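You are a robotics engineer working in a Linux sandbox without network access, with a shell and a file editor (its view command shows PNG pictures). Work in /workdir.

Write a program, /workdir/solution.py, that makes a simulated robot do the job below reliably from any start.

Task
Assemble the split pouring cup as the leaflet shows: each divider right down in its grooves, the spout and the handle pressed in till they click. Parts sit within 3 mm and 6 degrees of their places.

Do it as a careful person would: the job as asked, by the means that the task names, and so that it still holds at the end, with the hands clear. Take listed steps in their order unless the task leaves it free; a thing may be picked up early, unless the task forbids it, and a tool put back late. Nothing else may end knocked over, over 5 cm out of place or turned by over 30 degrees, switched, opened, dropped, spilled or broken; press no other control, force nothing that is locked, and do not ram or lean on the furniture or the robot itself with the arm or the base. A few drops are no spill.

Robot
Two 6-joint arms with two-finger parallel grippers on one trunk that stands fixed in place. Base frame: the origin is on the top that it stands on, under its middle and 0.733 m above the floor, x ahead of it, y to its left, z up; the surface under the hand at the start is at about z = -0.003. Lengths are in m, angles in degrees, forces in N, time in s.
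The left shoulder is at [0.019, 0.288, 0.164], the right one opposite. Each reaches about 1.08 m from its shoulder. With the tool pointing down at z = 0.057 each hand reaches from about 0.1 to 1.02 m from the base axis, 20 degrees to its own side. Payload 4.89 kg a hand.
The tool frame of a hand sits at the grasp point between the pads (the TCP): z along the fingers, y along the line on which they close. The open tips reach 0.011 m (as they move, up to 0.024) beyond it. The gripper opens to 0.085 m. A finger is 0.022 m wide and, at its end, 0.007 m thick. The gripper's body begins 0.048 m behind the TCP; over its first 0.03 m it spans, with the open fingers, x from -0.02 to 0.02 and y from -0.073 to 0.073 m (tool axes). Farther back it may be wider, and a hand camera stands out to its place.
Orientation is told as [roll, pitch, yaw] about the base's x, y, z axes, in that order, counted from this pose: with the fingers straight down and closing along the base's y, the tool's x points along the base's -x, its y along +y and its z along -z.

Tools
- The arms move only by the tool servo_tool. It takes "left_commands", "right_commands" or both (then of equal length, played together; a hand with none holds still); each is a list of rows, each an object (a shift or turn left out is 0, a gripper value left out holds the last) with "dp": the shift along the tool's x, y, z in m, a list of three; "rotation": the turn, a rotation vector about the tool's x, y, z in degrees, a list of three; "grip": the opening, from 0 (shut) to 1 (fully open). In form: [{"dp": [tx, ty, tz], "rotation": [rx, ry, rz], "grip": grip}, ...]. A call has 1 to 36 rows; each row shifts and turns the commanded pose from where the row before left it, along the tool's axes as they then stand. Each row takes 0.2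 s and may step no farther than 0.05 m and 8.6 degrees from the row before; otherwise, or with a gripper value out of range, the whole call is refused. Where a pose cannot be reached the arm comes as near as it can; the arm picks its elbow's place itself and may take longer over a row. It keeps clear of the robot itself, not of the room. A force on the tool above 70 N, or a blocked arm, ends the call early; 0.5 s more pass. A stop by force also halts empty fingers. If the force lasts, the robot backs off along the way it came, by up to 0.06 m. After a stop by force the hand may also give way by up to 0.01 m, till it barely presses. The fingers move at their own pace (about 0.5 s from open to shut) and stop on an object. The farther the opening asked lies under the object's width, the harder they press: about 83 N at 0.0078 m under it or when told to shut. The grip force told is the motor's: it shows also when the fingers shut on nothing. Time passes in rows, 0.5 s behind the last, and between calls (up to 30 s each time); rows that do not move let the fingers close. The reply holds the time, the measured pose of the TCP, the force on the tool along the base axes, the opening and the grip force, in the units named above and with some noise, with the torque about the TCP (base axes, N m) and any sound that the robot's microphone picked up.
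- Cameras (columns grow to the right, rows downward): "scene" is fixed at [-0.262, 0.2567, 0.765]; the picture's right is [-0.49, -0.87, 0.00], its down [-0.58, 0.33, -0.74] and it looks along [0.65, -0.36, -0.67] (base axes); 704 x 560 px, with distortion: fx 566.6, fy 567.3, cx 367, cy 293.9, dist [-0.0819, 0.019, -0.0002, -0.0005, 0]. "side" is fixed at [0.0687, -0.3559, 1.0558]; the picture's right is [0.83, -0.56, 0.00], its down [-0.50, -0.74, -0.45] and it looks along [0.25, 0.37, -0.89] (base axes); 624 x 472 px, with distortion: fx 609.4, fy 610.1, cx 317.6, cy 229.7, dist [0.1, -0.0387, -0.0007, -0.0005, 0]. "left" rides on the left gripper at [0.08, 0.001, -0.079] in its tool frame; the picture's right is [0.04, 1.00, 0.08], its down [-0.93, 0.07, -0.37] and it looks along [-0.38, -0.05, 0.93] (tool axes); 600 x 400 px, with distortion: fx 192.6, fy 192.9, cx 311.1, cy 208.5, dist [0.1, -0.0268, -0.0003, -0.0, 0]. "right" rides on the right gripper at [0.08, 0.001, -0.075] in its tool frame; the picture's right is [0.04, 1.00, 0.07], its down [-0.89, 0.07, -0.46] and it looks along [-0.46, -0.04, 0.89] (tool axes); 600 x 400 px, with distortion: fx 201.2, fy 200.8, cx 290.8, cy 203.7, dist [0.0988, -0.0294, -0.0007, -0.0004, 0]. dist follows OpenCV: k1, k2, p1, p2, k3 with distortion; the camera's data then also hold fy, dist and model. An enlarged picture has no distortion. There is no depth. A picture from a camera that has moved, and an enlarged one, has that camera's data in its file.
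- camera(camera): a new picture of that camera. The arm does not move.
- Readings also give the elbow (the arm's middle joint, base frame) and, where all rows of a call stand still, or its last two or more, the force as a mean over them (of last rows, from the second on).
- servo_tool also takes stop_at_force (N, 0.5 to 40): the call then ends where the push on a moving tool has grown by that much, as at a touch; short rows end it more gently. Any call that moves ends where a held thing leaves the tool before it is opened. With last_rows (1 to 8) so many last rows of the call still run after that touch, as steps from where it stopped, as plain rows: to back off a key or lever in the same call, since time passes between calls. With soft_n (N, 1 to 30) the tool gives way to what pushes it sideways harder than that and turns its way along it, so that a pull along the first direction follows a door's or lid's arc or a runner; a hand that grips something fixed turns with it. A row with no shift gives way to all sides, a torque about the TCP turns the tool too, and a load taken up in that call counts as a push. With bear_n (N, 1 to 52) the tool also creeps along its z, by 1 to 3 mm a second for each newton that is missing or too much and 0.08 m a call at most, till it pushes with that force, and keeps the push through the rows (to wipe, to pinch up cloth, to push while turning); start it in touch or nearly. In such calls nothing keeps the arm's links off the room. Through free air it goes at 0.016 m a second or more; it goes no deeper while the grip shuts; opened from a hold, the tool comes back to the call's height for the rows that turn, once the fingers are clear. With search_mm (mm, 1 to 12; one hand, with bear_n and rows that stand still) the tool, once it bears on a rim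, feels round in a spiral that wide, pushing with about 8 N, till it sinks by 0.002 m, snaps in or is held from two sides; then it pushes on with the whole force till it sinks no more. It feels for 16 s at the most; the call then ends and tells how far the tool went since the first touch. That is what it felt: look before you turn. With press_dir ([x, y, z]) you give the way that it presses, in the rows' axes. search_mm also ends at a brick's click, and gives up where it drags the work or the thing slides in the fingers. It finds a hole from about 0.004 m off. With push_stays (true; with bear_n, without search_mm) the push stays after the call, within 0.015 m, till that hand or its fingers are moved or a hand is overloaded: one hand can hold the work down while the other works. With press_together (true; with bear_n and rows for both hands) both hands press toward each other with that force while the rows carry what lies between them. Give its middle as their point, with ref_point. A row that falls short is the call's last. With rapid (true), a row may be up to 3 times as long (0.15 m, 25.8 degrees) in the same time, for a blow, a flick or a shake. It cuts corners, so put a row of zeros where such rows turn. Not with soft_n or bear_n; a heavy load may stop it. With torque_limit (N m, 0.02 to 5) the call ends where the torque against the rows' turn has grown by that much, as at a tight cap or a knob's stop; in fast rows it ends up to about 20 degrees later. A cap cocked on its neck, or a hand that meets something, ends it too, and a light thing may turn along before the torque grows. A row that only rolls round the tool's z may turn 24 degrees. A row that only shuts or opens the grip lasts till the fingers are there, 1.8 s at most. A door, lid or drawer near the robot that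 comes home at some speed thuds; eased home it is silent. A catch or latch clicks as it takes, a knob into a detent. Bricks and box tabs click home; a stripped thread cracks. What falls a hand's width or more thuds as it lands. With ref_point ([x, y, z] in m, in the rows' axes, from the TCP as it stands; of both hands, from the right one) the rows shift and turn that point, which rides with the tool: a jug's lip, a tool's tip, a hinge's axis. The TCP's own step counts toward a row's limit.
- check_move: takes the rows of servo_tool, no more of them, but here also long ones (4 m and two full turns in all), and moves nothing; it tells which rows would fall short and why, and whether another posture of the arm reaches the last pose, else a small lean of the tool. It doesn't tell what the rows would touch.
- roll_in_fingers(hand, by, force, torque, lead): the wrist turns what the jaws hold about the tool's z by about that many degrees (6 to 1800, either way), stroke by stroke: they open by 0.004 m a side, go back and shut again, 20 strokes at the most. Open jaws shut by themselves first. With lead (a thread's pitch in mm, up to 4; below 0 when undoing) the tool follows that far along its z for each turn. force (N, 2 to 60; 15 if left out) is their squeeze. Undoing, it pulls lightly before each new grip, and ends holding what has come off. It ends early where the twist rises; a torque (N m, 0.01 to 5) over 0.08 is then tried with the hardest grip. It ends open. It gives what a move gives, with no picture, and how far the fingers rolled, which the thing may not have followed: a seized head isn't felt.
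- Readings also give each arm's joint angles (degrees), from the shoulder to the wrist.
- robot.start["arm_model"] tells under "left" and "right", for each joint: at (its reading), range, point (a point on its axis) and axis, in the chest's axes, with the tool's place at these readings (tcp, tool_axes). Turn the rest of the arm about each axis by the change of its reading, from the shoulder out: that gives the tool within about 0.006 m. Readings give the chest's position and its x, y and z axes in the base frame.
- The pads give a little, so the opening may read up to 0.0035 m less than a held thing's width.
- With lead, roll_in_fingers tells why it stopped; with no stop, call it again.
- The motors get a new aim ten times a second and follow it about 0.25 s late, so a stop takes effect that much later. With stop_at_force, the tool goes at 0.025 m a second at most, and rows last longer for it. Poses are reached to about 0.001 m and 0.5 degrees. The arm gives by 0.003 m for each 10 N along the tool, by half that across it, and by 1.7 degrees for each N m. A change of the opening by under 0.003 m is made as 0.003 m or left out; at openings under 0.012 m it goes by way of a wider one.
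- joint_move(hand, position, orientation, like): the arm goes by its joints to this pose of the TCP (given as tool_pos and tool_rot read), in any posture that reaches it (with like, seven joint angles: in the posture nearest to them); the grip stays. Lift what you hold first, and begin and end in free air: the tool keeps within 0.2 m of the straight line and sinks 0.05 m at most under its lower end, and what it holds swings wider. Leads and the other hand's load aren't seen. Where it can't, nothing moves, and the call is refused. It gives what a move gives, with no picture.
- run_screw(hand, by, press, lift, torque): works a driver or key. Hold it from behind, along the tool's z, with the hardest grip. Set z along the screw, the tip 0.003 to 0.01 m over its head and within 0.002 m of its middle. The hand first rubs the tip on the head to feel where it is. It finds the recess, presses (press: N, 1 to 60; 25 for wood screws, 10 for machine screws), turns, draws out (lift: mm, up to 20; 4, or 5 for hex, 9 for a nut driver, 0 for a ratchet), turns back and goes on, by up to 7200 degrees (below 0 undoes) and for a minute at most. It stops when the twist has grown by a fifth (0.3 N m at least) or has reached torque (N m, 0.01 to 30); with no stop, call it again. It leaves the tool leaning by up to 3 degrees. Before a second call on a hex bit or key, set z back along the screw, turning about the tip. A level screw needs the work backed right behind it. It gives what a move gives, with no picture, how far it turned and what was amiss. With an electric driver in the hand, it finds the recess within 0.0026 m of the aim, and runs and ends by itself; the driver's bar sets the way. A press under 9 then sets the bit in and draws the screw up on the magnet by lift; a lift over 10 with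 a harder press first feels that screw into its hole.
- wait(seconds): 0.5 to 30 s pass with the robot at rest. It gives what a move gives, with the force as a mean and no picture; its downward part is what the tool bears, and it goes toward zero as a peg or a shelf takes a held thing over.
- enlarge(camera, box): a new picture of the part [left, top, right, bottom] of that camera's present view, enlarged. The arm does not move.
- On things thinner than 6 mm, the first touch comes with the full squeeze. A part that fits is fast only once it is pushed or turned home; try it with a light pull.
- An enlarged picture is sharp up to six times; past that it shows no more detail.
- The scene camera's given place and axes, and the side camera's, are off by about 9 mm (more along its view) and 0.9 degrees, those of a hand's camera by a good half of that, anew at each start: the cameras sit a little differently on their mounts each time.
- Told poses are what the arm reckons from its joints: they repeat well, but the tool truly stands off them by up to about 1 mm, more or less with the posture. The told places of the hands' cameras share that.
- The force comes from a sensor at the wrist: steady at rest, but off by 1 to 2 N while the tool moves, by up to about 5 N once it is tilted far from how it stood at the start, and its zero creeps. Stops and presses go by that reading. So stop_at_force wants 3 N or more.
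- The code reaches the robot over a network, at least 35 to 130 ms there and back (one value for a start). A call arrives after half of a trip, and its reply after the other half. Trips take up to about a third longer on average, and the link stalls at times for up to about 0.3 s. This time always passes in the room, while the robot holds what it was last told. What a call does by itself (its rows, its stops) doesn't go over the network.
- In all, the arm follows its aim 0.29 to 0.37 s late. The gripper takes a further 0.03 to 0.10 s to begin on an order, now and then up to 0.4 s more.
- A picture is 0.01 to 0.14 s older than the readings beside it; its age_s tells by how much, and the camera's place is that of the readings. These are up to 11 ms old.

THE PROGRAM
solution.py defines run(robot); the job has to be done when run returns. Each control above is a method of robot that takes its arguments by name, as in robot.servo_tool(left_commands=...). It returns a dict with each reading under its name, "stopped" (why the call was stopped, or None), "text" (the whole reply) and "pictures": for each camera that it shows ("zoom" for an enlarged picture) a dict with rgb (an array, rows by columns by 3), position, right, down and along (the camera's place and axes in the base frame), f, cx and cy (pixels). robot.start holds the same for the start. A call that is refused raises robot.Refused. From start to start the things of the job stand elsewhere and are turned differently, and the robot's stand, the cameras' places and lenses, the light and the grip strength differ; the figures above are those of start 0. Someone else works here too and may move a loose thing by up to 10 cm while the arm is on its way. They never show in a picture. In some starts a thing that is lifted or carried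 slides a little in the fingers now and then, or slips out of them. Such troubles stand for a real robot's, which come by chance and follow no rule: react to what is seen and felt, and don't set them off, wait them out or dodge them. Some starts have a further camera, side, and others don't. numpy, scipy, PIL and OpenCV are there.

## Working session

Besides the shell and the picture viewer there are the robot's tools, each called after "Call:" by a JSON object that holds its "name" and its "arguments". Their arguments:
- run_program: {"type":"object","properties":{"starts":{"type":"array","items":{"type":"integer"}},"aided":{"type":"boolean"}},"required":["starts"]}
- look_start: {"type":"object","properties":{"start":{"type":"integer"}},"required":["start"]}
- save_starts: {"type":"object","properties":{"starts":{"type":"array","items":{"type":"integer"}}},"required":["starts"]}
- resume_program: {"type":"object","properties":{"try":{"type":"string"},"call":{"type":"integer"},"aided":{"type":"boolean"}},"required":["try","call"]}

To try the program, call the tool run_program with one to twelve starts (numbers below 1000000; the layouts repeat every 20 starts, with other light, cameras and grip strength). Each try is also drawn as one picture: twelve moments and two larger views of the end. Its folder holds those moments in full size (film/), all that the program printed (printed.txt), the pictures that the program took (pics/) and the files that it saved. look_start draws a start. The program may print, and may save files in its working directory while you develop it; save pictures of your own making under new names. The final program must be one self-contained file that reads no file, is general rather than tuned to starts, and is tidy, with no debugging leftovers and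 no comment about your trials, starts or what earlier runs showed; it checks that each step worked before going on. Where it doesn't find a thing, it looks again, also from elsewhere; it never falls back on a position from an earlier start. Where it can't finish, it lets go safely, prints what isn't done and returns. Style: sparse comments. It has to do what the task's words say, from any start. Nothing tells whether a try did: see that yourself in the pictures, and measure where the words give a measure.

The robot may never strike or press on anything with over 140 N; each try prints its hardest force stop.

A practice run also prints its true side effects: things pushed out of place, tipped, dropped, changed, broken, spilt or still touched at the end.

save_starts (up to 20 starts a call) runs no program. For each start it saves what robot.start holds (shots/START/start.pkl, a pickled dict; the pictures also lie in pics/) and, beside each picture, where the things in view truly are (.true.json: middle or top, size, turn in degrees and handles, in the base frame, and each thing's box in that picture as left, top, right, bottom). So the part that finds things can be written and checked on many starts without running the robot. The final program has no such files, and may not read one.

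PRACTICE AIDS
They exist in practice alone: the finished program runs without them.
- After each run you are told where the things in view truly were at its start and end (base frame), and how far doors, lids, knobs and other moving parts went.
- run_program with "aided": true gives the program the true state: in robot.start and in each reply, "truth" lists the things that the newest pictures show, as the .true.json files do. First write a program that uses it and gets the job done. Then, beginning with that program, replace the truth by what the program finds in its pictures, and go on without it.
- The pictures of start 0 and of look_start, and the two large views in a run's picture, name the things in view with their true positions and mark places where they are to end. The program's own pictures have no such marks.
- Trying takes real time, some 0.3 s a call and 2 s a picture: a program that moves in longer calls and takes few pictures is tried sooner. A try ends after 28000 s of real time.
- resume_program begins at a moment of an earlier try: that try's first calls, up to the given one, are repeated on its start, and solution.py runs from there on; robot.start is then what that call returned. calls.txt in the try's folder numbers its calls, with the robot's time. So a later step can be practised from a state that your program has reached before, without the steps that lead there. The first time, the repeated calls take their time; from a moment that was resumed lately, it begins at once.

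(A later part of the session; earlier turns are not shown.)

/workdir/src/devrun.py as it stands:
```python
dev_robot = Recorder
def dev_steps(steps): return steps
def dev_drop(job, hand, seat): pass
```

Call:
{"name": "run_program", "arguments": {"starts": [146,147,148,149,150,151,152,153,154,155,156,157]}}

```text
start 146: the program ran to its end; ended at 559 s after 417 calls; force stops 0; side effects: none; picture: runs/030_start146/film.png
truly, at the start (base frame, m): wide divider middle [0.393, -0.271, 0.059], turned -80.0 degrees; medium divider middle [0.321, 0.128, 0.059], turned -80.0 degrees; medium divider middle [0.405, -0.339, 0.059], turned -80.0 degrees; narrow divider middle [0.38, -0.203, 0.059], turned -80.0 degrees; narrow divider middle [0.309, 0.196, 0.059], turned -80.0 degrees; cup spout middle [0.28, -0.259, 0.047], turned -120.0 degrees; cup handle middle [0.191, 0.152, 0.051], turned -155.0 degrees; split cup leaflet middle [0.593, -0.007, 0.125], turned -80.0 degrees; split pouring cup middle [0.35, -0.037, 0.048], turned -170.0 degrees
truly, at the end (base frame, m): wide divider middle [0.35, -0.037, 0.059], turned 13.0 degrees; medium divider middle [0.334, -0.04, 0.059], turned -167.0 degrees; medium divider middle [0.367, -0.032, 0.059], turned 13.0 degrees; narrow divider middle [0.382, -0.029, 0.059], turned 13.0 degrees; narrow divider middle [0.318, -0.044, 0.059], turned -167.0 degrees; cup spout middle [0.367, -0.108, 0.083], turned -167.0 degrees; cup handle middle [0.332, 0.04, 0.062], turned -167.0 degrees
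The cup is assembled.

start 147: the program ran to its end; ended at 1012 s after 705 calls; force stops 0; side effects: none; picture: runs/030_start147/film.png
truly, at the start (base frame, m): wide divider middle [0.397, -0.222, 0.057], turned -76.0 degrees; medium divider middle [0.306, 0.147, 0.057], turned -76.0 degrees; medium divider middle [0.413, -0.285, 0.057], turned -76.0 degrees; narrow divider middle [0.382, -0.159, 0.057], turned -76.0 degrees; narrow divider middle [0.291, 0.21, 0.057], turned -76.0 degrees; cup spout middle [0.291, -0.217, 0.045], turned -116.0 degrees; cup handle middle [0.184, 0.162, 0.049], turned -151.0 degrees; split cup leaflet middle [0.57, 0.056, 0.127], turned -77.0 degrees; split pouring cup middle [0.344, -0.005, 0.046], turned -166.0 degrees; split cup work board middle [0.317, -0.012, 0.032], turned -76.0 degrees
truly, at the end (base frame, m): wide divider middle [0.344, -0.003, 0.057], turned 13.0 degrees; medium divider middle [0.328, -0.007, 0.057], turned -167.0 degrees; medium divider middle [0.359, 0.0, 0.057], turned 13.0 degrees; narrow divider middle [0.373, 0.004, 0.057], turned -167.0 degrees; narrow divider middle [0.314, -0.01, 0.057], turned -167.0 degrees; cup spout middle [0.359, -0.07, 0.079], turned -167.0 degrees; cup handle middle [0.327, 0.069, 0.059], turned -166.0 degrees
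medium divider: stopped in row 18 (right hand): the held thing left the tool; the commanded pose is now the measured one
narrow divider: stopped in row 5 (right hand): the held thing left the tool; the commanded pose is now the measured one
narrow divider: stopped in row 18 (left hand): the arm was blocked (forearm on something outside); the commanded pose is now the measured one
narrow divider: stopped in row 4 (left hand): the arm was blocked (forearm on something outside); the commanded pose is now the measured one
narrow divider: stopped in row 2 (left hand): the arm was blocked (forearm on something outside); the commanded pose is now the measured one
spout: the spout sticks
The cup is assembled.

start 148: the program ran to its end; ended at 693 s after 483 calls; force stops 0; side effects: none; picture: runs/030_start148/film.png
truly, at the start (base frame, m): wide divider middle [0.385, -0.219, 0.057], turned -92.0 degrees; medium divider middle [0.398, 0.168, 0.057], turned -92.0 degrees; medium divider middle [0.382, -0.285, 0.057], turned -92.0 degrees; narrow divider middle [0.387, -0.153, 0.057], turned -92.0 degrees; narrow divider middle [0.4, 0.234, 0.057], turned -92.0 degrees; cup spout middle [0.28, -0.17, 0.045], turned 45.0 degrees; cup handle middle [0.281, 0.217, 0.049], turned -167.0 degrees; split cup leaflet middle [0.623, 0.001, 0.125], turned -92.0 degrees; split pouring cup middle [0.392, 0.009, 0.046], turned 178.0 degrees; split cup work board middle [0.364, 0.01, 0.032], turned -92.0 degrees
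truly, at the end (base frame, m): wide divider middle [0.393, 0.009, 0.057], turned -4.0 degrees; medium divider middle [0.409, 0.007, 0.057], turned 176.0 degrees; medium divider middle [0.377, 0.009, 0.057], turned -4.0 degrees; narrow divider middle [0.361, 0.01, 0.057], turned -4.0 degrees; narrow divider middle [0.424, 0.006, 0.057], turned 176.0 degrees; cup spout middle [0.388, -0.062, 0.079], turned 176.0 degrees; cup handle middle [0.398, 0.083, 0.059], turned 177.0 degrees
medium divider: stopped in row 7 (left hand): the held thing left the tool; the commanded pose is now the measured one
narrow divider: stopped in row 7 (right hand): the held thing left the tool; the commanded pose is now the measured one
The cup is assembled.

start 149: the program ran to its end; ended at 628 s after 439 calls; force stops 0; side effects: none; picture: runs/030_start149/film.png
truly, at the start (base frame, m): wide divider middle [0.436, -0.218, 0.058], turned -79.0 degrees; medium divider middle [0.365, 0.164, 0.058], turned -79.0 degrees; medium divider middle [0.449, -0.284, 0.058], turned -79.0 degrees; narrow divider middle [0.424, -0.153, 0.058], turned -79.0 degrees; narrow divider middle [0.352, 0.229, 0.058], turned -79.0 degrees; cup spout middle [0.328, -0.207, 0.046], turned -119.0 degrees; cup handle middle [0.24, 0.187, 0.05], turned -154.0 degrees; split cup leaflet middle [0.629, 0.028, 0.127], turned -80.0 degrees; split pouring cup middle [0.394, 0.007, 0.047], turned -169.0 degrees; split cup work board middle [0.366, 0.001, 0.033], turned -79.0 degrees
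truly, at the end (base frame, m): wide divider middle [0.395, 0.007, 0.058], turned 7.0 degrees; medium divider middle [0.41, 0.01, 0.058], turned -173.0 degrees; medium divider middle [0.379, 0.005, 0.058], turned 7.0 degrees; narrow divider middle [0.363, 0.004, 0.058], turned 7.0 degrees; narrow divider middle [0.426, 0.011, 0.058], turned -173.0 degrees; cup spout middle [0.403, -0.063, 0.081], turned -174.0 degrees; cup handle middle [0.386, 0.082, 0.06], turned -173.0 degrees
medium divider: stopped in row 4 (left hand): the held thing left the tool; the commanded pose is now the measured one
The cup is assembled.

start 150: the program ran to its end; ended at 558 s after 419 calls; force stops 0; side effects: none; picture: runs/030_start150/film.png
truly, at the start (base frame, m): wide divider middle [0.407, -0.129, 0.063], turned -86.0 degrees; medium divider middle [0.377, 0.266, 0.063], turned -86.0 degrees; medium divider middle [0.412, -0.197, 0.063], turned -86.0 degrees; narrow divider middle [0.402, -0.062, 0.063], turned -86.0 degrees; narrow divider middle [0.371, 0.333, 0.063], turned -86.0 degrees; cup spout middle [0.299, -0.108, 0.051], turned -126.0 degrees; cup handle middle [0.253, 0.301, 0.055], turned -161.0 degrees; split cup leaflet middle [0.621, 0.119, 0.131], turned -86.0 degrees; split pouring cup middle [0.389, 0.101, 0.052], turned -176.0 degrees; split cup work board middle [0.36, 0.099, 0.038], turned -86.0 degrees
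truly, at the end (base frame, m): wide divider middle [0.39, 0.1, 0.063], turned 7.0 degrees; medium divider middle [0.374, 0.099, 0.063], turned -173.0 degrees; medium divider middle [0.406, 0.103, 0.063], turned 7.0 degrees; narrow divider middle [0.358, 0.097, 0.063], turned -173.0 degrees; narrow divider middle [0.422, 0.104, 0.063], turned -173.0 degrees; cup spout middle [0.398, 0.03, 0.086], turned -174.0 degrees; cup handle middle [0.381, 0.177, 0.065], turned -173.0 degrees
The cup is assembled.

start 151: the program ran to its end; ended at 672 s after 487 calls; force stops 0; side effects: none; picture: runs/030_start151/film.png
truly, at the start (base frame, m): wide divider middle [0.373, -0.259, 0.059], turned -77.0 degrees; medium divider middle [0.287, 0.119, 0.059], turned -77.0 degrees; medium divider middle [0.387, -0.324, 0.059], turned -77.0 degrees; narrow divider middle [0.358, -0.194, 0.059], turned -77.0 degrees; narrow divider middle [0.272, 0.184, 0.059], turned -77.0 degrees; cup spout middle [0.255, -0.245, 0.047], turned 63.0 degrees; cup handle middle [0.162, 0.138, 0.051], turned -152.0 degrees; split cup leaflet middle [0.548, 0.015, 0.128], turned -77.0 degrees; split pouring cup middle [0.322, -0.037, 0.048], turned -167.0 degrees; split cup work board middle [0.295, -0.043, 0.034], turned -77.0 degrees
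truly, at the end (base frame, m): wide divider middle [0.323, -0.036, 0.059], turned 11.0 degrees; medium divider middle [0.338, -0.033, 0.059], turned -169.0 degrees; medium divider middle [0.307, -0.039, 0.059], turned 11.0 degrees; narrow divider middle [0.292, -0.041, 0.059], turned 11.0 degrees; narrow divider middle [0.353, -0.029, 0.059], turned 11.0 degrees; cup spout middle [0.336, -0.105, 0.082], turned -169.0 degrees; cup handle middle [0.308, 0.038, 0.061], turned -169.0 degrees
narrow divider: stopped in row 7 (right hand): the held thing left the tool; the commanded pose is now the measured one
narrow divider: stopped in row 4 (right hand): the held thing left the tool; the commanded pose is now the measured one
The cup is assembled.

start 152: the program ran to its end; ended at 578 s after 403 calls; force stops 0; side effects: none; picture: runs/030_start152/film.png
truly, at the start (base frame, m): wide divider middle [0.348, -0.242, 0.067], turned -94.0 degrees; medium divider middle [0.378, 0.161, 0.067], turned -94.0 degrees; medium divider middle [0.343, -0.312, 0.067], turned -94.0 degrees; narrow divider middle [0.353, -0.176, 0.067], turned -94.0 degrees; narrow divider middle [0.383, 0.229, 0.067], turned -94.0 degrees; cup spout middle [0.242, -0.204, 0.054], turned -134.0 degrees; cup handle middle [0.259, 0.216, 0.058], turned -169.0 degrees; split cup leaflet middle [0.608, -0.039, 0.132], turned -94.0 degrees; split pouring cup middle [0.365, -0.007, 0.055], turned 176.0 degrees; split cup work board middle [0.336, -0.004, 0.04], turned -94.0 degrees
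truly, at the end (base frame, m): wide divider middle [0.367, -0.006, 0.067], turned -4.0 degrees; medium divider middle [0.35, -0.006, 0.067], turned 176.0 degrees; medium divider middle [0.383, -0.007, 0.067], turned -4.0 degrees; narrow divider middle [0.334, -0.004, 0.067], turned -4.0 degrees; narrow divider middle [0.399, -0.01, 0.067], turned 176.0 degrees; cup spout middle [0.361, -0.08, 0.09], turned 176.0 degrees; cup handle middle [0.372, 0.071, 0.069], turned 176.0 degrees
The cup is assembled.

start 153: the program ran to its end; ended at 579 s after 414 calls; force stops 0; side effects: none; picture: runs/030_start153/film.png
truly, at the start (base frame, m): wide divider middle [0.377, -0.219, 0.061], turned -95.0 degrees; medium divider middle [0.413, 0.16, 0.061], turned -95.0 degrees; medium divider middle [0.37, -0.284, 0.061], turned -95.0 degrees; narrow divider middle [0.383, -0.155, 0.061], turned -95.0 degrees; narrow divider middle [0.419, 0.225, 0.061], turned -95.0 degrees; cup spout middle [0.278, -0.179, 0.05], turned -135.0 degrees; cup handle middle [0.302, 0.215, 0.053], turned -170.0 degrees; split cup leaflet middle [0.629, -0.019, 0.131], turned -95.0 degrees; split pouring cup middle [0.398, 0.004, 0.051], turned 175.0 degrees; split cup work board middle [0.37, 0.006, 0.037], turned -95.0 degrees
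truly, at the end (base frame, m): wide divider middle [0.398, 0.003, 0.061], turned -9.0 degrees; medium divider middle [0.413, 0.0, 0.061], turned 171.0 degrees; medium divider middle [0.383, 0.006, 0.061], turned -9.0 degrees; narrow divider middle [0.368, 0.008, 0.061], turned -9.0 degrees; narrow divider middle [0.428, -0.001, 0.061], turned 171.0 degrees; cup spout middle [0.388, -0.065, 0.083], turned 171.0 degrees; cup handle middle [0.409, 0.076, 0.063], turned 171.0 degrees
The cup is assembled.

start 154: the program ran to its end; ended at 624 s after 441 calls; force stops 0; side effects: none; picture: runs/030_start154/film.png
truly, at the start (base frame, m): wide divider middle [0.394, -0.229, 0.056], turned -85.0 degrees; medium divider middle [0.358, 0.151, 0.056], turned -85.0 degrees; medium divider middle [0.401, -0.293, 0.056], turned -85.0 degrees; narrow divider middle [0.388, -0.164, 0.056], turned -85.0 degrees; narrow divider middle [0.352, 0.216, 0.056], turned -85.0 degrees; cup spout middle [0.282, -0.2, 0.045], turned 55.0 degrees; cup handle middle [0.238, 0.185, 0.048], turned -160.0 degrees; split cup leaflet middle [0.604, 0.017, 0.126], turned -85.0 degrees; split pouring cup middle [0.373, -0.005, 0.046], turned -175.0 degrees
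truly, at the end (base frame, m): wide divider middle [0.374, -0.005, 0.056], turned 5.0 degrees; medium divider middle [0.358, -0.006, 0.056], turned -175.0 degrees; medium divider middle [0.389, -0.004, 0.056], turned 5.0 degrees; narrow divider middle [0.343, -0.007, 0.056], turned 5.0 degrees; narrow divider middle [0.403, -0.002, 0.056], turned -175.0 degrees; cup spout middle [0.38, -0.074, 0.078], turned -175.0 degrees; cup handle middle [0.366, 0.068, 0.058], turned -175.0 degrees
narrow divider: stopped in row 7 (left hand): the held thing left the tool; the commanded pose is now the measured one
The cup is assembled.

start 155: the program ran to its end; ended at 698 s after 479 calls; force stops 0; side effects: none; picture: runs/030_start155/film.png
truly, at the start (base frame, m): wide divider middle [0.25, -0.151, 0.056], turned -104.0 degrees; medium divider middle [0.344, 0.237, 0.056], turned -104.0 degrees; medium divider middle [0.235, -0.216, 0.056], turned -104.0 degrees; narrow divider middle [0.266, -0.085, 0.056], turned -104.0 degrees; narrow divider middle [0.359, 0.301, 0.056], turned -104.0 degrees; cup spout middle [0.154, -0.095, 0.044], turned -144.0 degrees; cup handle middle [0.237, 0.308, 0.048], turned -179.0 degrees; split cup leaflet middle [0.53, 0.022, 0.123], turned -104.0 degrees; split pouring cup middle [0.305, 0.076, 0.045], turned 166.0 degrees
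truly, at the end (base frame, m): wide divider middle [0.305, 0.076, 0.056], turned 167.0 degrees; medium divider middle [0.289, 0.08, 0.056], turned 167.0 degrees; medium divider middle [0.32, 0.072, 0.056], turned 167.0 degrees; narrow divider middle [0.336, 0.069, 0.056], turned 167.0 degrees; narrow divider middle [0.273, 0.084, 0.056], turned 167.0 degrees; cup spout middle [0.288, 0.007, 0.079], turned 167.0 degrees; cup handle middle [0.322, 0.151, 0.058], turned 166.0 degrees
spout: stopped in row 8 (left hand): the held thing left the tool; the commanded pose is now the measured one
The cup is assembled.

start 156: the program ran to its end; ended at 1076 s after 715 calls; force stops 0; side effects: none; picture: runs/030_start156/film.png
truly, at the start (base frame, m): wide divider middle [0.415, -0.219, 0.059], turned -82.0 degrees; medium divider middle [0.365, 0.158, 0.059], turned -82.0 degrees; medium divider middle [0.424, -0.283, 0.059], turned -82.0 degrees; narrow divider middle [0.407, -0.154, 0.059], turned -82.0 degrees; narrow divider middle [0.357, 0.223, 0.059], turned -82.0 degrees; cup spout middle [0.31, -0.202, 0.047], turned -122.0 degrees; cup handle middle [0.245, 0.187, 0.051], turned -157.0 degrees; split cup leaflet middle [0.621, 0.023, 0.129], turned -82.0 degrees; split pouring cup middle [0.386, 0.003, 0.048], turned -172.0 degrees; split cup work board middle [0.358, 0.0, 0.034], turned -82.0 degrees
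truly, at the end (base frame, m): wide divider middle [0.388, 0.003, 0.059], turned 5.0 degrees; medium divider middle [0.404, 0.004, 0.059], turned -175.0 degrees; medium divider middle [0.373, 0.001, 0.059], turned -175.0 degrees; narrow divider middle [0.357, 0.0, 0.059], turned 5.0 degrees; narrow divider middle [0.419, 0.005, 0.059], turned -175.0 degrees; cup spout middle [0.395, -0.066, 0.081], turned -175.0 degrees; cup handle middle [0.381, 0.076, 0.061], turned -174.0 degrees
medium divider: stopped in row 13 (right hand): the held thing left the tool; the commanded pose is now the measured one
medium divider: the grip missed
medium divider: the grip missed
medium divider: stopped in row 5 (left hand): the held thing left the tool; the commanded pose is now the measured one
The cup is assembled.

start 157: the program ran to its end; ended at 583 s after 416 calls; force stops 0; side effects: none; picture: runs/030_start157/film.png
truly, at the start (base frame, m): wide divider middle [0.355, -0.181, 0.064], turned -99.0 degrees; medium divider middle [0.416, 0.22, 0.064], turned -99.0 degrees; medium divider middle [0.345, -0.249, 0.064], turned -99.0 degrees; narrow divider middle [0.366, -0.113, 0.064], turned -99.0 degrees; narrow divider middle [0.426, 0.288, 0.064], turned -99.0 degrees; cup spout middle [0.253, -0.133, 0.051], turned -139.0 degrees; cup handle middle [0.301, 0.285, 0.055], turned -174.0 degrees; split cup leaflet middle [0.63, 0.004, 0.129], turned -99.0 degrees; split pouring cup middle [0.391, 0.055, 0.052], turned 171.0 degrees
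truly, at the end (base frame, m): wide divider middle [0.392, 0.054, 0.064], turned -9.0 degrees; medium divider middle [0.375, 0.056, 0.064], turned 171.0 degrees; medium divider middle [0.408, 0.052, 0.064], turned -9.0 degrees; narrow divider middle [0.359, 0.06, 0.064], turned -9.0 degrees; narrow divider middle [0.424, 0.049, 0.064], turned 171.0 degrees; cup spout middle [0.381, -0.018, 0.087], turned 171.0 degrees; cup handle middle [0.403, 0.132, 0.066], turned 172.0 degrees
The cup is assembled.
```

View /workdir/runs/030_start147/film.png

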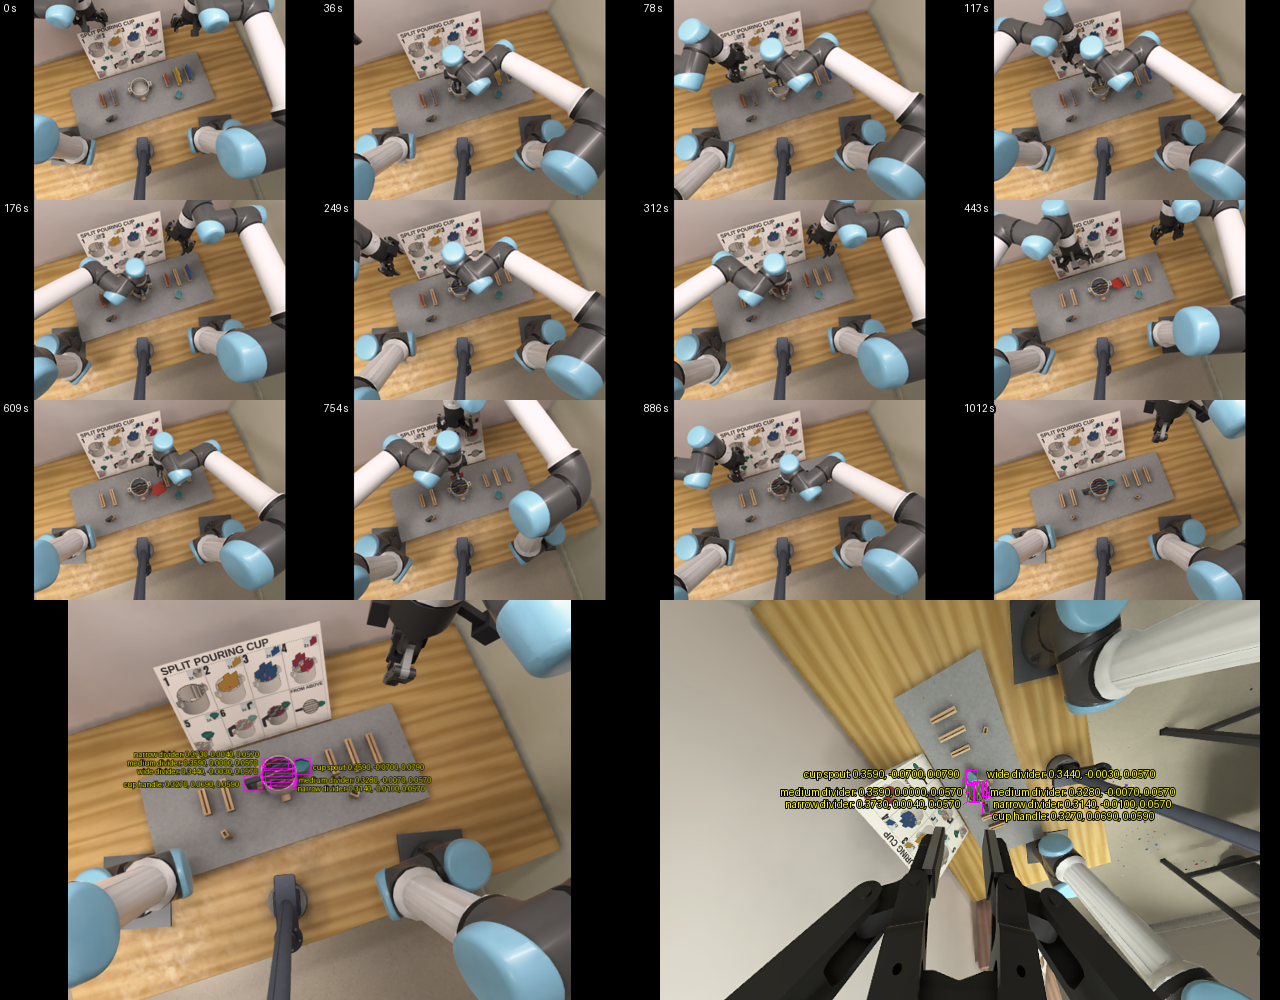

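```bash
cd /workdir && ls runs/030_start147 runs/030_start147/film && ls runs/030_start147/pics | wc -l && grep -n -i -E "blocked|left the tool|stopped" runs/030_start147/calls.txt | cut -c1-260 | head -40; head -5 runs/030_start147/calls.txt | cut -c1-300
```

```text
runs/030_start147:
calls.txt
film
film.png
pics
printed.txt
solution.py

runs/030_start147/film:
00_0s.png
01_36s.png
02_78s.png
03_117s.png
04_176s.png
05_249s.png
06_312s.png
07_443s.png
08_609s.png
09_754s.png
10_886s.png
11_1012s.png
354
1 1.1 s wait
2 1.1 s camera
3 1.2 s camera
4 2.3 s servo_tool
5 3.9 s servo_tool
```

```bash
cd /workdir && wc -l src/* && cat mk.sh lg.sh lq.sh ed.py
```

```text
   38 src/dev.py
   13 src/devdrop.py
   13 src/devedge.py
   40 src/devexp.py
    3 src/devrun.py
  102 src/p1_base.py
  217 src/p2_shapes.py
  219 src/p3_view.py
  168 src/p4_parts.py
  207 src/p5_robot.py
  249 src/p6_bench.py
  140 src/p7_terrain.py
  477 src/p8_job.py
 1886 total
#!/bin/bash
cd /workdir; cat src/p[1-9]_*.py src/dev.py ${1:-src/devrun.py} > solution.py; python3 -m py_compile solution.py
#!/bin/bash
# lg.sh RUN [from [to [extra exclude]]]
awk -v a=${2:-0} -v b=${3:-99999} '{n=substr($1,2)+0; if(n>=a&&n<=b) print}' runs/$1/log.txt | grep -vE "askew|crown|\['stops so far[^']*'\]|${4:-zzzz}" | sed 's/; the commanded pose is now the measured one//; s/(the readings are from after the stop)//; s/array//; s/  */ /g; s/ divider//' | cut -c1-150
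#!/bin/bash
# the recovery steps of a log, briefly
./lg.sh $1 ${2:-0} ${3:-99999} "push|lumps|pre |released|cup moved|held |fall short|down|terrain|hindrance 0 \[|SHORT|meeting|thud|>> .*stopped|way out \[ 0. +0. 25" | python3 -c "
import sys,re
L=[l.rstrip() for l in sys.stdin]; out=[]
def sh(l): return sum(map(float,re.search(r'\[([\d. ]+)\] d',l).group(1).split()))
for l in L:
    k=l.split()[1]
    if out and k==out[-1].split()[1] and (k in('plan','slide','touch') or k=='find' and l.split()[0]==out[-1].split()[0]):
        if k!='find' or sh(l)>sh(out[-1]): out[-1]=l
    elif k=='slide' and len(out)>1 and out[-1].split()[1]=='plan' and out[-2].split()[1]=='slide': out[-2:]=[l]
    else: out.append(l)
print('\n'.join(re.sub(r'(\d\d)\.\d+',r'\1',l)[:115] for l in out))"
def sub(f,old,new):
    p=f'/workdir/src/{f}.py'; s=open(p).read()
    assert s.count(old)==1,(s.count(old),old)
    open(p,'w').write(s.replace(old,new))
def between(f,a,b,new):
    """replace from the start of a up to (not including) b"""
    p=f'/workdir/src/{f}.py'; s=open(p).read()
    assert s.count(a)==1,(s.count(a),a)
    i=s.index(a); j=s.index(b,i) if b else len(s)
    open(p,'w').write(s[:i]+new+s[j:])
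```

```bash
cd /workdir && cp solution.py final_030.py && cat src/p5_robot.py src/dev.py src/devrun.py
```

```text
# ---------------------------------------------------------------- the robot

UPPER_ARM, FOREARM, WRIST_ASIDE, WRIST_AHEAD, WRIST_TO_TCP = 425.0, 392.0, 133.3, 100.0, 242.4


class Hand:
    def __init__(self, rig, name, side):
        self.rig, self.name, self.side = rig, name, side
        self.offset, self.camera_error, self.white = np.zeros(3), np.eye(4), np.ones(3)
        self.base = 1000 * np.add(rig.robot.start["arm_model"][name]["point"][0], rig.readings["chest position"])
        self.lens = rig.robot.camera(camera=name)["pictures"][name]
        self.mount = inv(self.told) @ camera_pose(self.lens)
        self.aim, self.holding = self.told, None

    def reading(self, what):
        return np.array(self.rig.readings[f"{self.name}_{what}"], float)

    @property
    def told(self):
        frame = pose(1000 * self.reading("tool_pos"))
        frame[:3, :3] = Rotation.from_euler("xyz", self.reading("tool_rot"), degrees=True).as_matrix()
        return frame @ DOWN

    @property
    def pose(self):
        return pose(self.offset) @ self.told

    @property
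    def opening(self):
        return 1000 * float(self.reading("gripper_width"))

    @property
    def force(self):
        return self.reading("force")

    @property
    def shortfall(self):
        """How far the tool is off its aim, beyond what the force on it explains; a degree counts as 2 mm."""
        error = inv(self.aim) @ self.told
        return max(norm(error[:3, 3]), 2 * norm(turn_of(error))) - norm(self.force)

    @property
    def load(self):
        """The corners of what it holds, in the tool's frame."""
        return place(self.holding.held, self.holding.kind.corners) if self.holding else np.zeros((0, 3))

    @property
    def pieces(self):
        return placed(self.pose, gripper_shape(self.opening))

    def elbow(self, tool):
        """Where the elbow stands from the arm's base at this tool pose; None if that is out of easy reach."""
        way = place(tool, -WRIST_TO_TCP * Z) - self.base
        ahead = toward(heading(way) + self.side * np.degrees(np.arcsin(min(WRIST_ASIDE / norm(way[:2]), 1))))
        way -= WRIST_AHEAD * unit(np.cross(tool[:3, 2], np.cross(Z, ahead)))
        span = np.hypot(way @ ahead, way[2])
        if not 185 < span < UPPER_ARM + FOREARM - 25:
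            return None
        rise = np.arctan2(way[2], way @ ahead) + np.arccos(
            (UPPER_ARM ** 2 + span ** 2 - FOREARM ** 2) / (2 * UPPER_ARM * span))
        return UPPER_ARM * (np.cos(rise) * ahead + np.sin(rise) * Z)

    def yaw_and_lean(self, frame):
        """Splits a tool pose into a yaw within the wrist's range and the lean that follows it."""
        upright = frame @ DOWN
        yaw = heading((upright[0, 0] + upright[1, 1], upright[1, 0] - upright[0, 1]))
        yaw = wrap(yaw + 40 * self.side) - 40 * self.side
        return yaw, turn_of(pose(turn=-yaw * Z) @ upright)

    def route(self, goals, step):
        """The told poses, one a row, that lead through the goals."""
        route = [self.aim]
        for goal in goals:
            start, goal = route[-1], pose(-self.offset) @ goal
            (yaw0, lean0), (yaw1, lean1) = self.yaw_and_lean(start), self.yaw_and_lean(goal)
            way = goal[:3, 3] - start[:3, 3]
            for count in itertools.count(int(max(norm(way) / step, abs(yaw1 - yaw0) / 8.4)) + 1):
                leg = [pose(start[:3, 3] + t * way, (yaw0 + t * (yaw1 - yaw0)) * Z)
                       @ pose(turn=lean0 + t * (lean1 - lean0)) @ DOWN for t in np.linspace(0, 1, count + 1)]
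                if all(norm(turn_of(inv(a) @ b)) < 8.5 for a, b in zip(leg, leg[1:])):
                    break
            route += leg[1:]
        return route

    def move(self, *goals, **options):
        return self.rig.move({self: goals}, **options)

    def settle(self, goal):
        """Feels its way to a goal close by and works off what the arm falls short of it."""
        error = np.eye(4)
        for _ in range(4):
            self.aim = self.aim @ pose(0.7 * error[:3, 3], 0.7 * turn_of(error))
            if self.move(goal, step=5, touch=8):
                raise Trouble("something is in the way")
            error = inv(self.aim) @ self.told
            if norm(error[:3, 3]) < 0.7 and norm(turn_of(error)) < 0.3:
                return

    def wipe(self, goals, force):
        """Goes slowly through the goals while it bears down with this force; it stops where it meets something."""
        commands, rows = f"{self.name}_commands", rows_along(self.route(goals, 3))
        self.rig.servo(**{commands: [{}] * 5}, bear_n=force)
        log('bearing', self.force, self.reading('wrist_torque'))
        for first in range(0, len(rows), 36):
            if self.rig.servo(**{commands: rows[first:first + 36]}, bear_n=force, stop_at_force=7 + force / 2):
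                break
        log('wiped', self.force, (self.pose - goals[-1])[:3, 3], self.reading('wrist_torque'))
        self.aim = self.told

    def grip(self, opening):
        if self.rig.servo(**{f"{self.name}_commands": [{"grip": float(np.clip(opening / 85, 0, 1))}, {}, {}]}):
            self.aim = self.told

    def let_go(self, by):
        """Opens by about so much, and farther while the fingers still squeeze."""
        start, self.holding = self.opening, None
        for more in (0, 1.5, 3.5, 7, 12):
            self.grip(start + by + more)
            log('released', self.opening, self.reading("grasp_force"), self.force)
            if self.reading("grasp_force") < 1.5 and self.opening > min(start + 1, 84):
                break

    def looking_from(self, point, yaw, pitch=0):
        """The tool pose that puts the camera at this point."""
        frame = tool_pose(point, yaw, pitch)
        return frame @ pose(-self.mount[:3, 3])

    def look(self, points=None, margin=0):
        """An enlarged view of the points with a margin round them, or the camera's whole view."""
        size = np.array(np.shape(self.lens["rgb"])[1::-1])
        low, high = np.zeros(2), size
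        if points is not None:
            local = place(inv(self.pose @ self.mount @ self.camera_error), points)
            local = np.vstack([local + margin * way for way in (X, -X, Y, -Y)])
            flat = np.clip(local[:, :2] / np.maximum(local[:, 2:], 20), -1.6, 1.6)
            square = np.minimum((flat ** 2).sum(1, keepdims=True), 3)
            k1, k2 = self.lens.get("dist", (0, 0))[:2]
            pixels = self.lens["f"] * flat * (1 + k1 * square + k2 * square ** 2) + (self.lens["cx"], self.lens["cy"])
            low = np.clip(pixels.min(0), 0, size - 60)
            high = np.clip(pixels.max(0), low + 60, size)
        reply = self.rig.robot.enlarge(camera=self.name, box=[int(v) for v in (*low, *high)])
        view = View(reply["pictures"]["zoom"], self)
        pieces = self.pieces[:-2] + self.rig.other(self).pieces
        return view.hiding([piece for piece in pieces if place(inv(view.pose), piece)[:, 2].min() > 10], 6)


def rows_along(route):
    steps = [inv(a) @ b for a, b in zip(route, route[1:])]
    return [{"dp": (step[:3, 3] / 1000).tolist(), "rotation": turn_of(step).tolist()} for step in steps]


class Rig:
    def __init__(self, robot):
        self.robot, self.readings, self.clicked = robot, robot.wait(seconds=0.5), False
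        self.hands = Hand(self, "left", 1), Hand(self, "right", -1)

    def other(self, hand):
        return self.hands[hand is self.hands[0]]

    def servo(self, **arguments):
        self.readings = self.robot.servo_tool(**arguments)
        self.clicked |= any(sound in str(self.readings.get("heard")) for sound in ("snap", "click"))
        return self.readings["stopped"]

    @staticmethod
    def routes(goals, step):
        routes = {hand: hand.route(way, step) for hand, way in goals.items()}
        count = max(len(route) for route in routes.values()) + 1
        return {hand: route + route[-1:] * (count - len(route)) for hand, route in routes.items()}, count

    def can_move(self, goals):
        routes, count = self.routes(goals, 45)
        picks = np.linspace(0, count - 1, min(count, 37)).round().astype(int)
        reply = self.robot.check_move(**{f"{hand.name}_commands": rows_along([route[i] for i in picks])
                                         for hand, route in routes.items()})
        return "fall short" not in reply["text"]

    def follow(self, goals, step, opening, touch):
        routes, count = self.routes(goals, step)
        for first in range(0, count - 1, 36):
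            arguments = {"stop_at_force": touch} if touch else {}
            for hand, route in routes.items():
                leg = route[first:first + 37]
                arguments[f"{hand.name}_commands"] = rows = rows_along(leg)
                if opening is not None:
                    rows[0]["grip"] = float(np.clip(opening / 85, 0, 1))
            stopped = self.servo(**arguments)
            for hand, route in routes.items():
                hand.aim = route[first:first + 37][-1]
            shortfall = max(hand.shortfall for hand in routes)
            if stopped or shortfall > 4:
                for hand in routes:
                    hand.aim = hand.told
                return stopped, shortfall
        return None, 0

    def move(self, goals, step=45, opening=None, touch=None, leeway=0):
        """Takes each hand through its goals. With touch it feels its way, and tells whether it met that force."""
        stopped, shortfall = self.follow(goals, step, opening, touch)
        if not stopped and 0 < shortfall < 40:
            log('SHORT', shortfall)
            stopped, shortfall = self.follow({hand: way[-1:] for hand, way in goals.items()}, step, None, touch)
        if stopped and touch and "force" in stopped:
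            return True
        if stopped or shortfall > leeway:
            raise Trouble(stopped or "an arm fell short of its aim")
        return False
import pickle as _pickle, time as _time
np.set_printoptions(precision=2, suppress=True, linewidth=200, legacy='1.25')
_clock = [0]
def log(*a):
    with open('log.txt', 'a') as f:
        print(f'[{_clock[0]}]', *[round(float(x), 3) if isinstance(x, (float, np.floating)) else x for x in a], file=f)
class Recorder:
    def __init__(self, robot):
        self.robot, self.start, self.Refused = robot, robot.start, robot.Refused
        self.file = open('record.pkl', 'wb'); self.dump('start', {}, dict(robot.start, pictures={}))
    def dump(self, name, kw, reply):
        reply = dict(reply, pictures={c: dict(p, rgb=cv2.imencode('.png', p['rgb'])[1]) for c, p in reply.get('pictures', {}).items()})
        _pickle.dump((name, kw, reply), self.file); self.file.flush()
    def __getattr__(self, name):
        def call(**kw):
            reply = getattr(self.robot, name)(**kw); _clock[0] += 1
            self.dump(name, kw, reply)
            extra = [l for l in reply['text'].split('\n') if not l.startswith(('left_', 'right_', 'left j', 'right j', 'chest', 'time_s', 'taken')) and 'cx and cy' not in l and 'in reach' not in l and 'as much as was asked' not in l and 'mean' not in l and 'stops so far' not in l]
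            if extra: log('   >>', reply.get('time_s'), extra)
            return reply
        return call
_fits = []
def _hand(h): return dict(offset=h.offset, camera_error=h.camera_error, mount=h.mount, name=h.name, side=h.side, white=h.white)
_bench = []
def dev_state(job):
    _bench.append(job)
    _pickle.dump(dict(cup=job.cup, scale=job.scale, yaw=job.yaw, board=job.board, hands={h.name: _hand(h) for h in job.hands}), open('cal.pkl', 'wb'))
def dev_fit(tag, views, kind, frame, shares, ref):
    e = inv(ref) @ frame
    log(tag, kind.name, views[0].hand.name, np.array(shares), 'd', (place(e, kind.middle) - (0 if tag in ('find', 'pre') else kind.middle)).round(1), 'r', turn_of(e).round(1))
    _fits.append(dict(cup=_bench[0].cup, seated=[(k.name, s) for k, s in _bench[0].seated], tag=tag, name=kind.name, frame=frame, ref=ref, shares=shares, calls=[v.call for v in views], hidden=[np.packbits(v.hidden > 0) for v in views]))
    _pickle.dump(_fits, open('fits.pkl', 'wb'))
_view_init = View.__init__
def _init(self, *a):
    _view_init(self, *a); self.call = _clock[0]
View.__init__ = _init
def dev_plan(cost, terrain, hand, grip, tool):
    log('plan', cost, hand.name, grip in terrain.kind.grips, grip.width, 'hindrance', terrain.hindrance(tool, grip.width, grip.opening), place(grip.tool, tip_reach(grip.width) * Z), grip.tool[:3, 2], hand.yaw_and_lean(tool))
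dev_robot = Recorder
def dev_steps(steps): return steps
def dev_drop(job, hand, seat): pass
```

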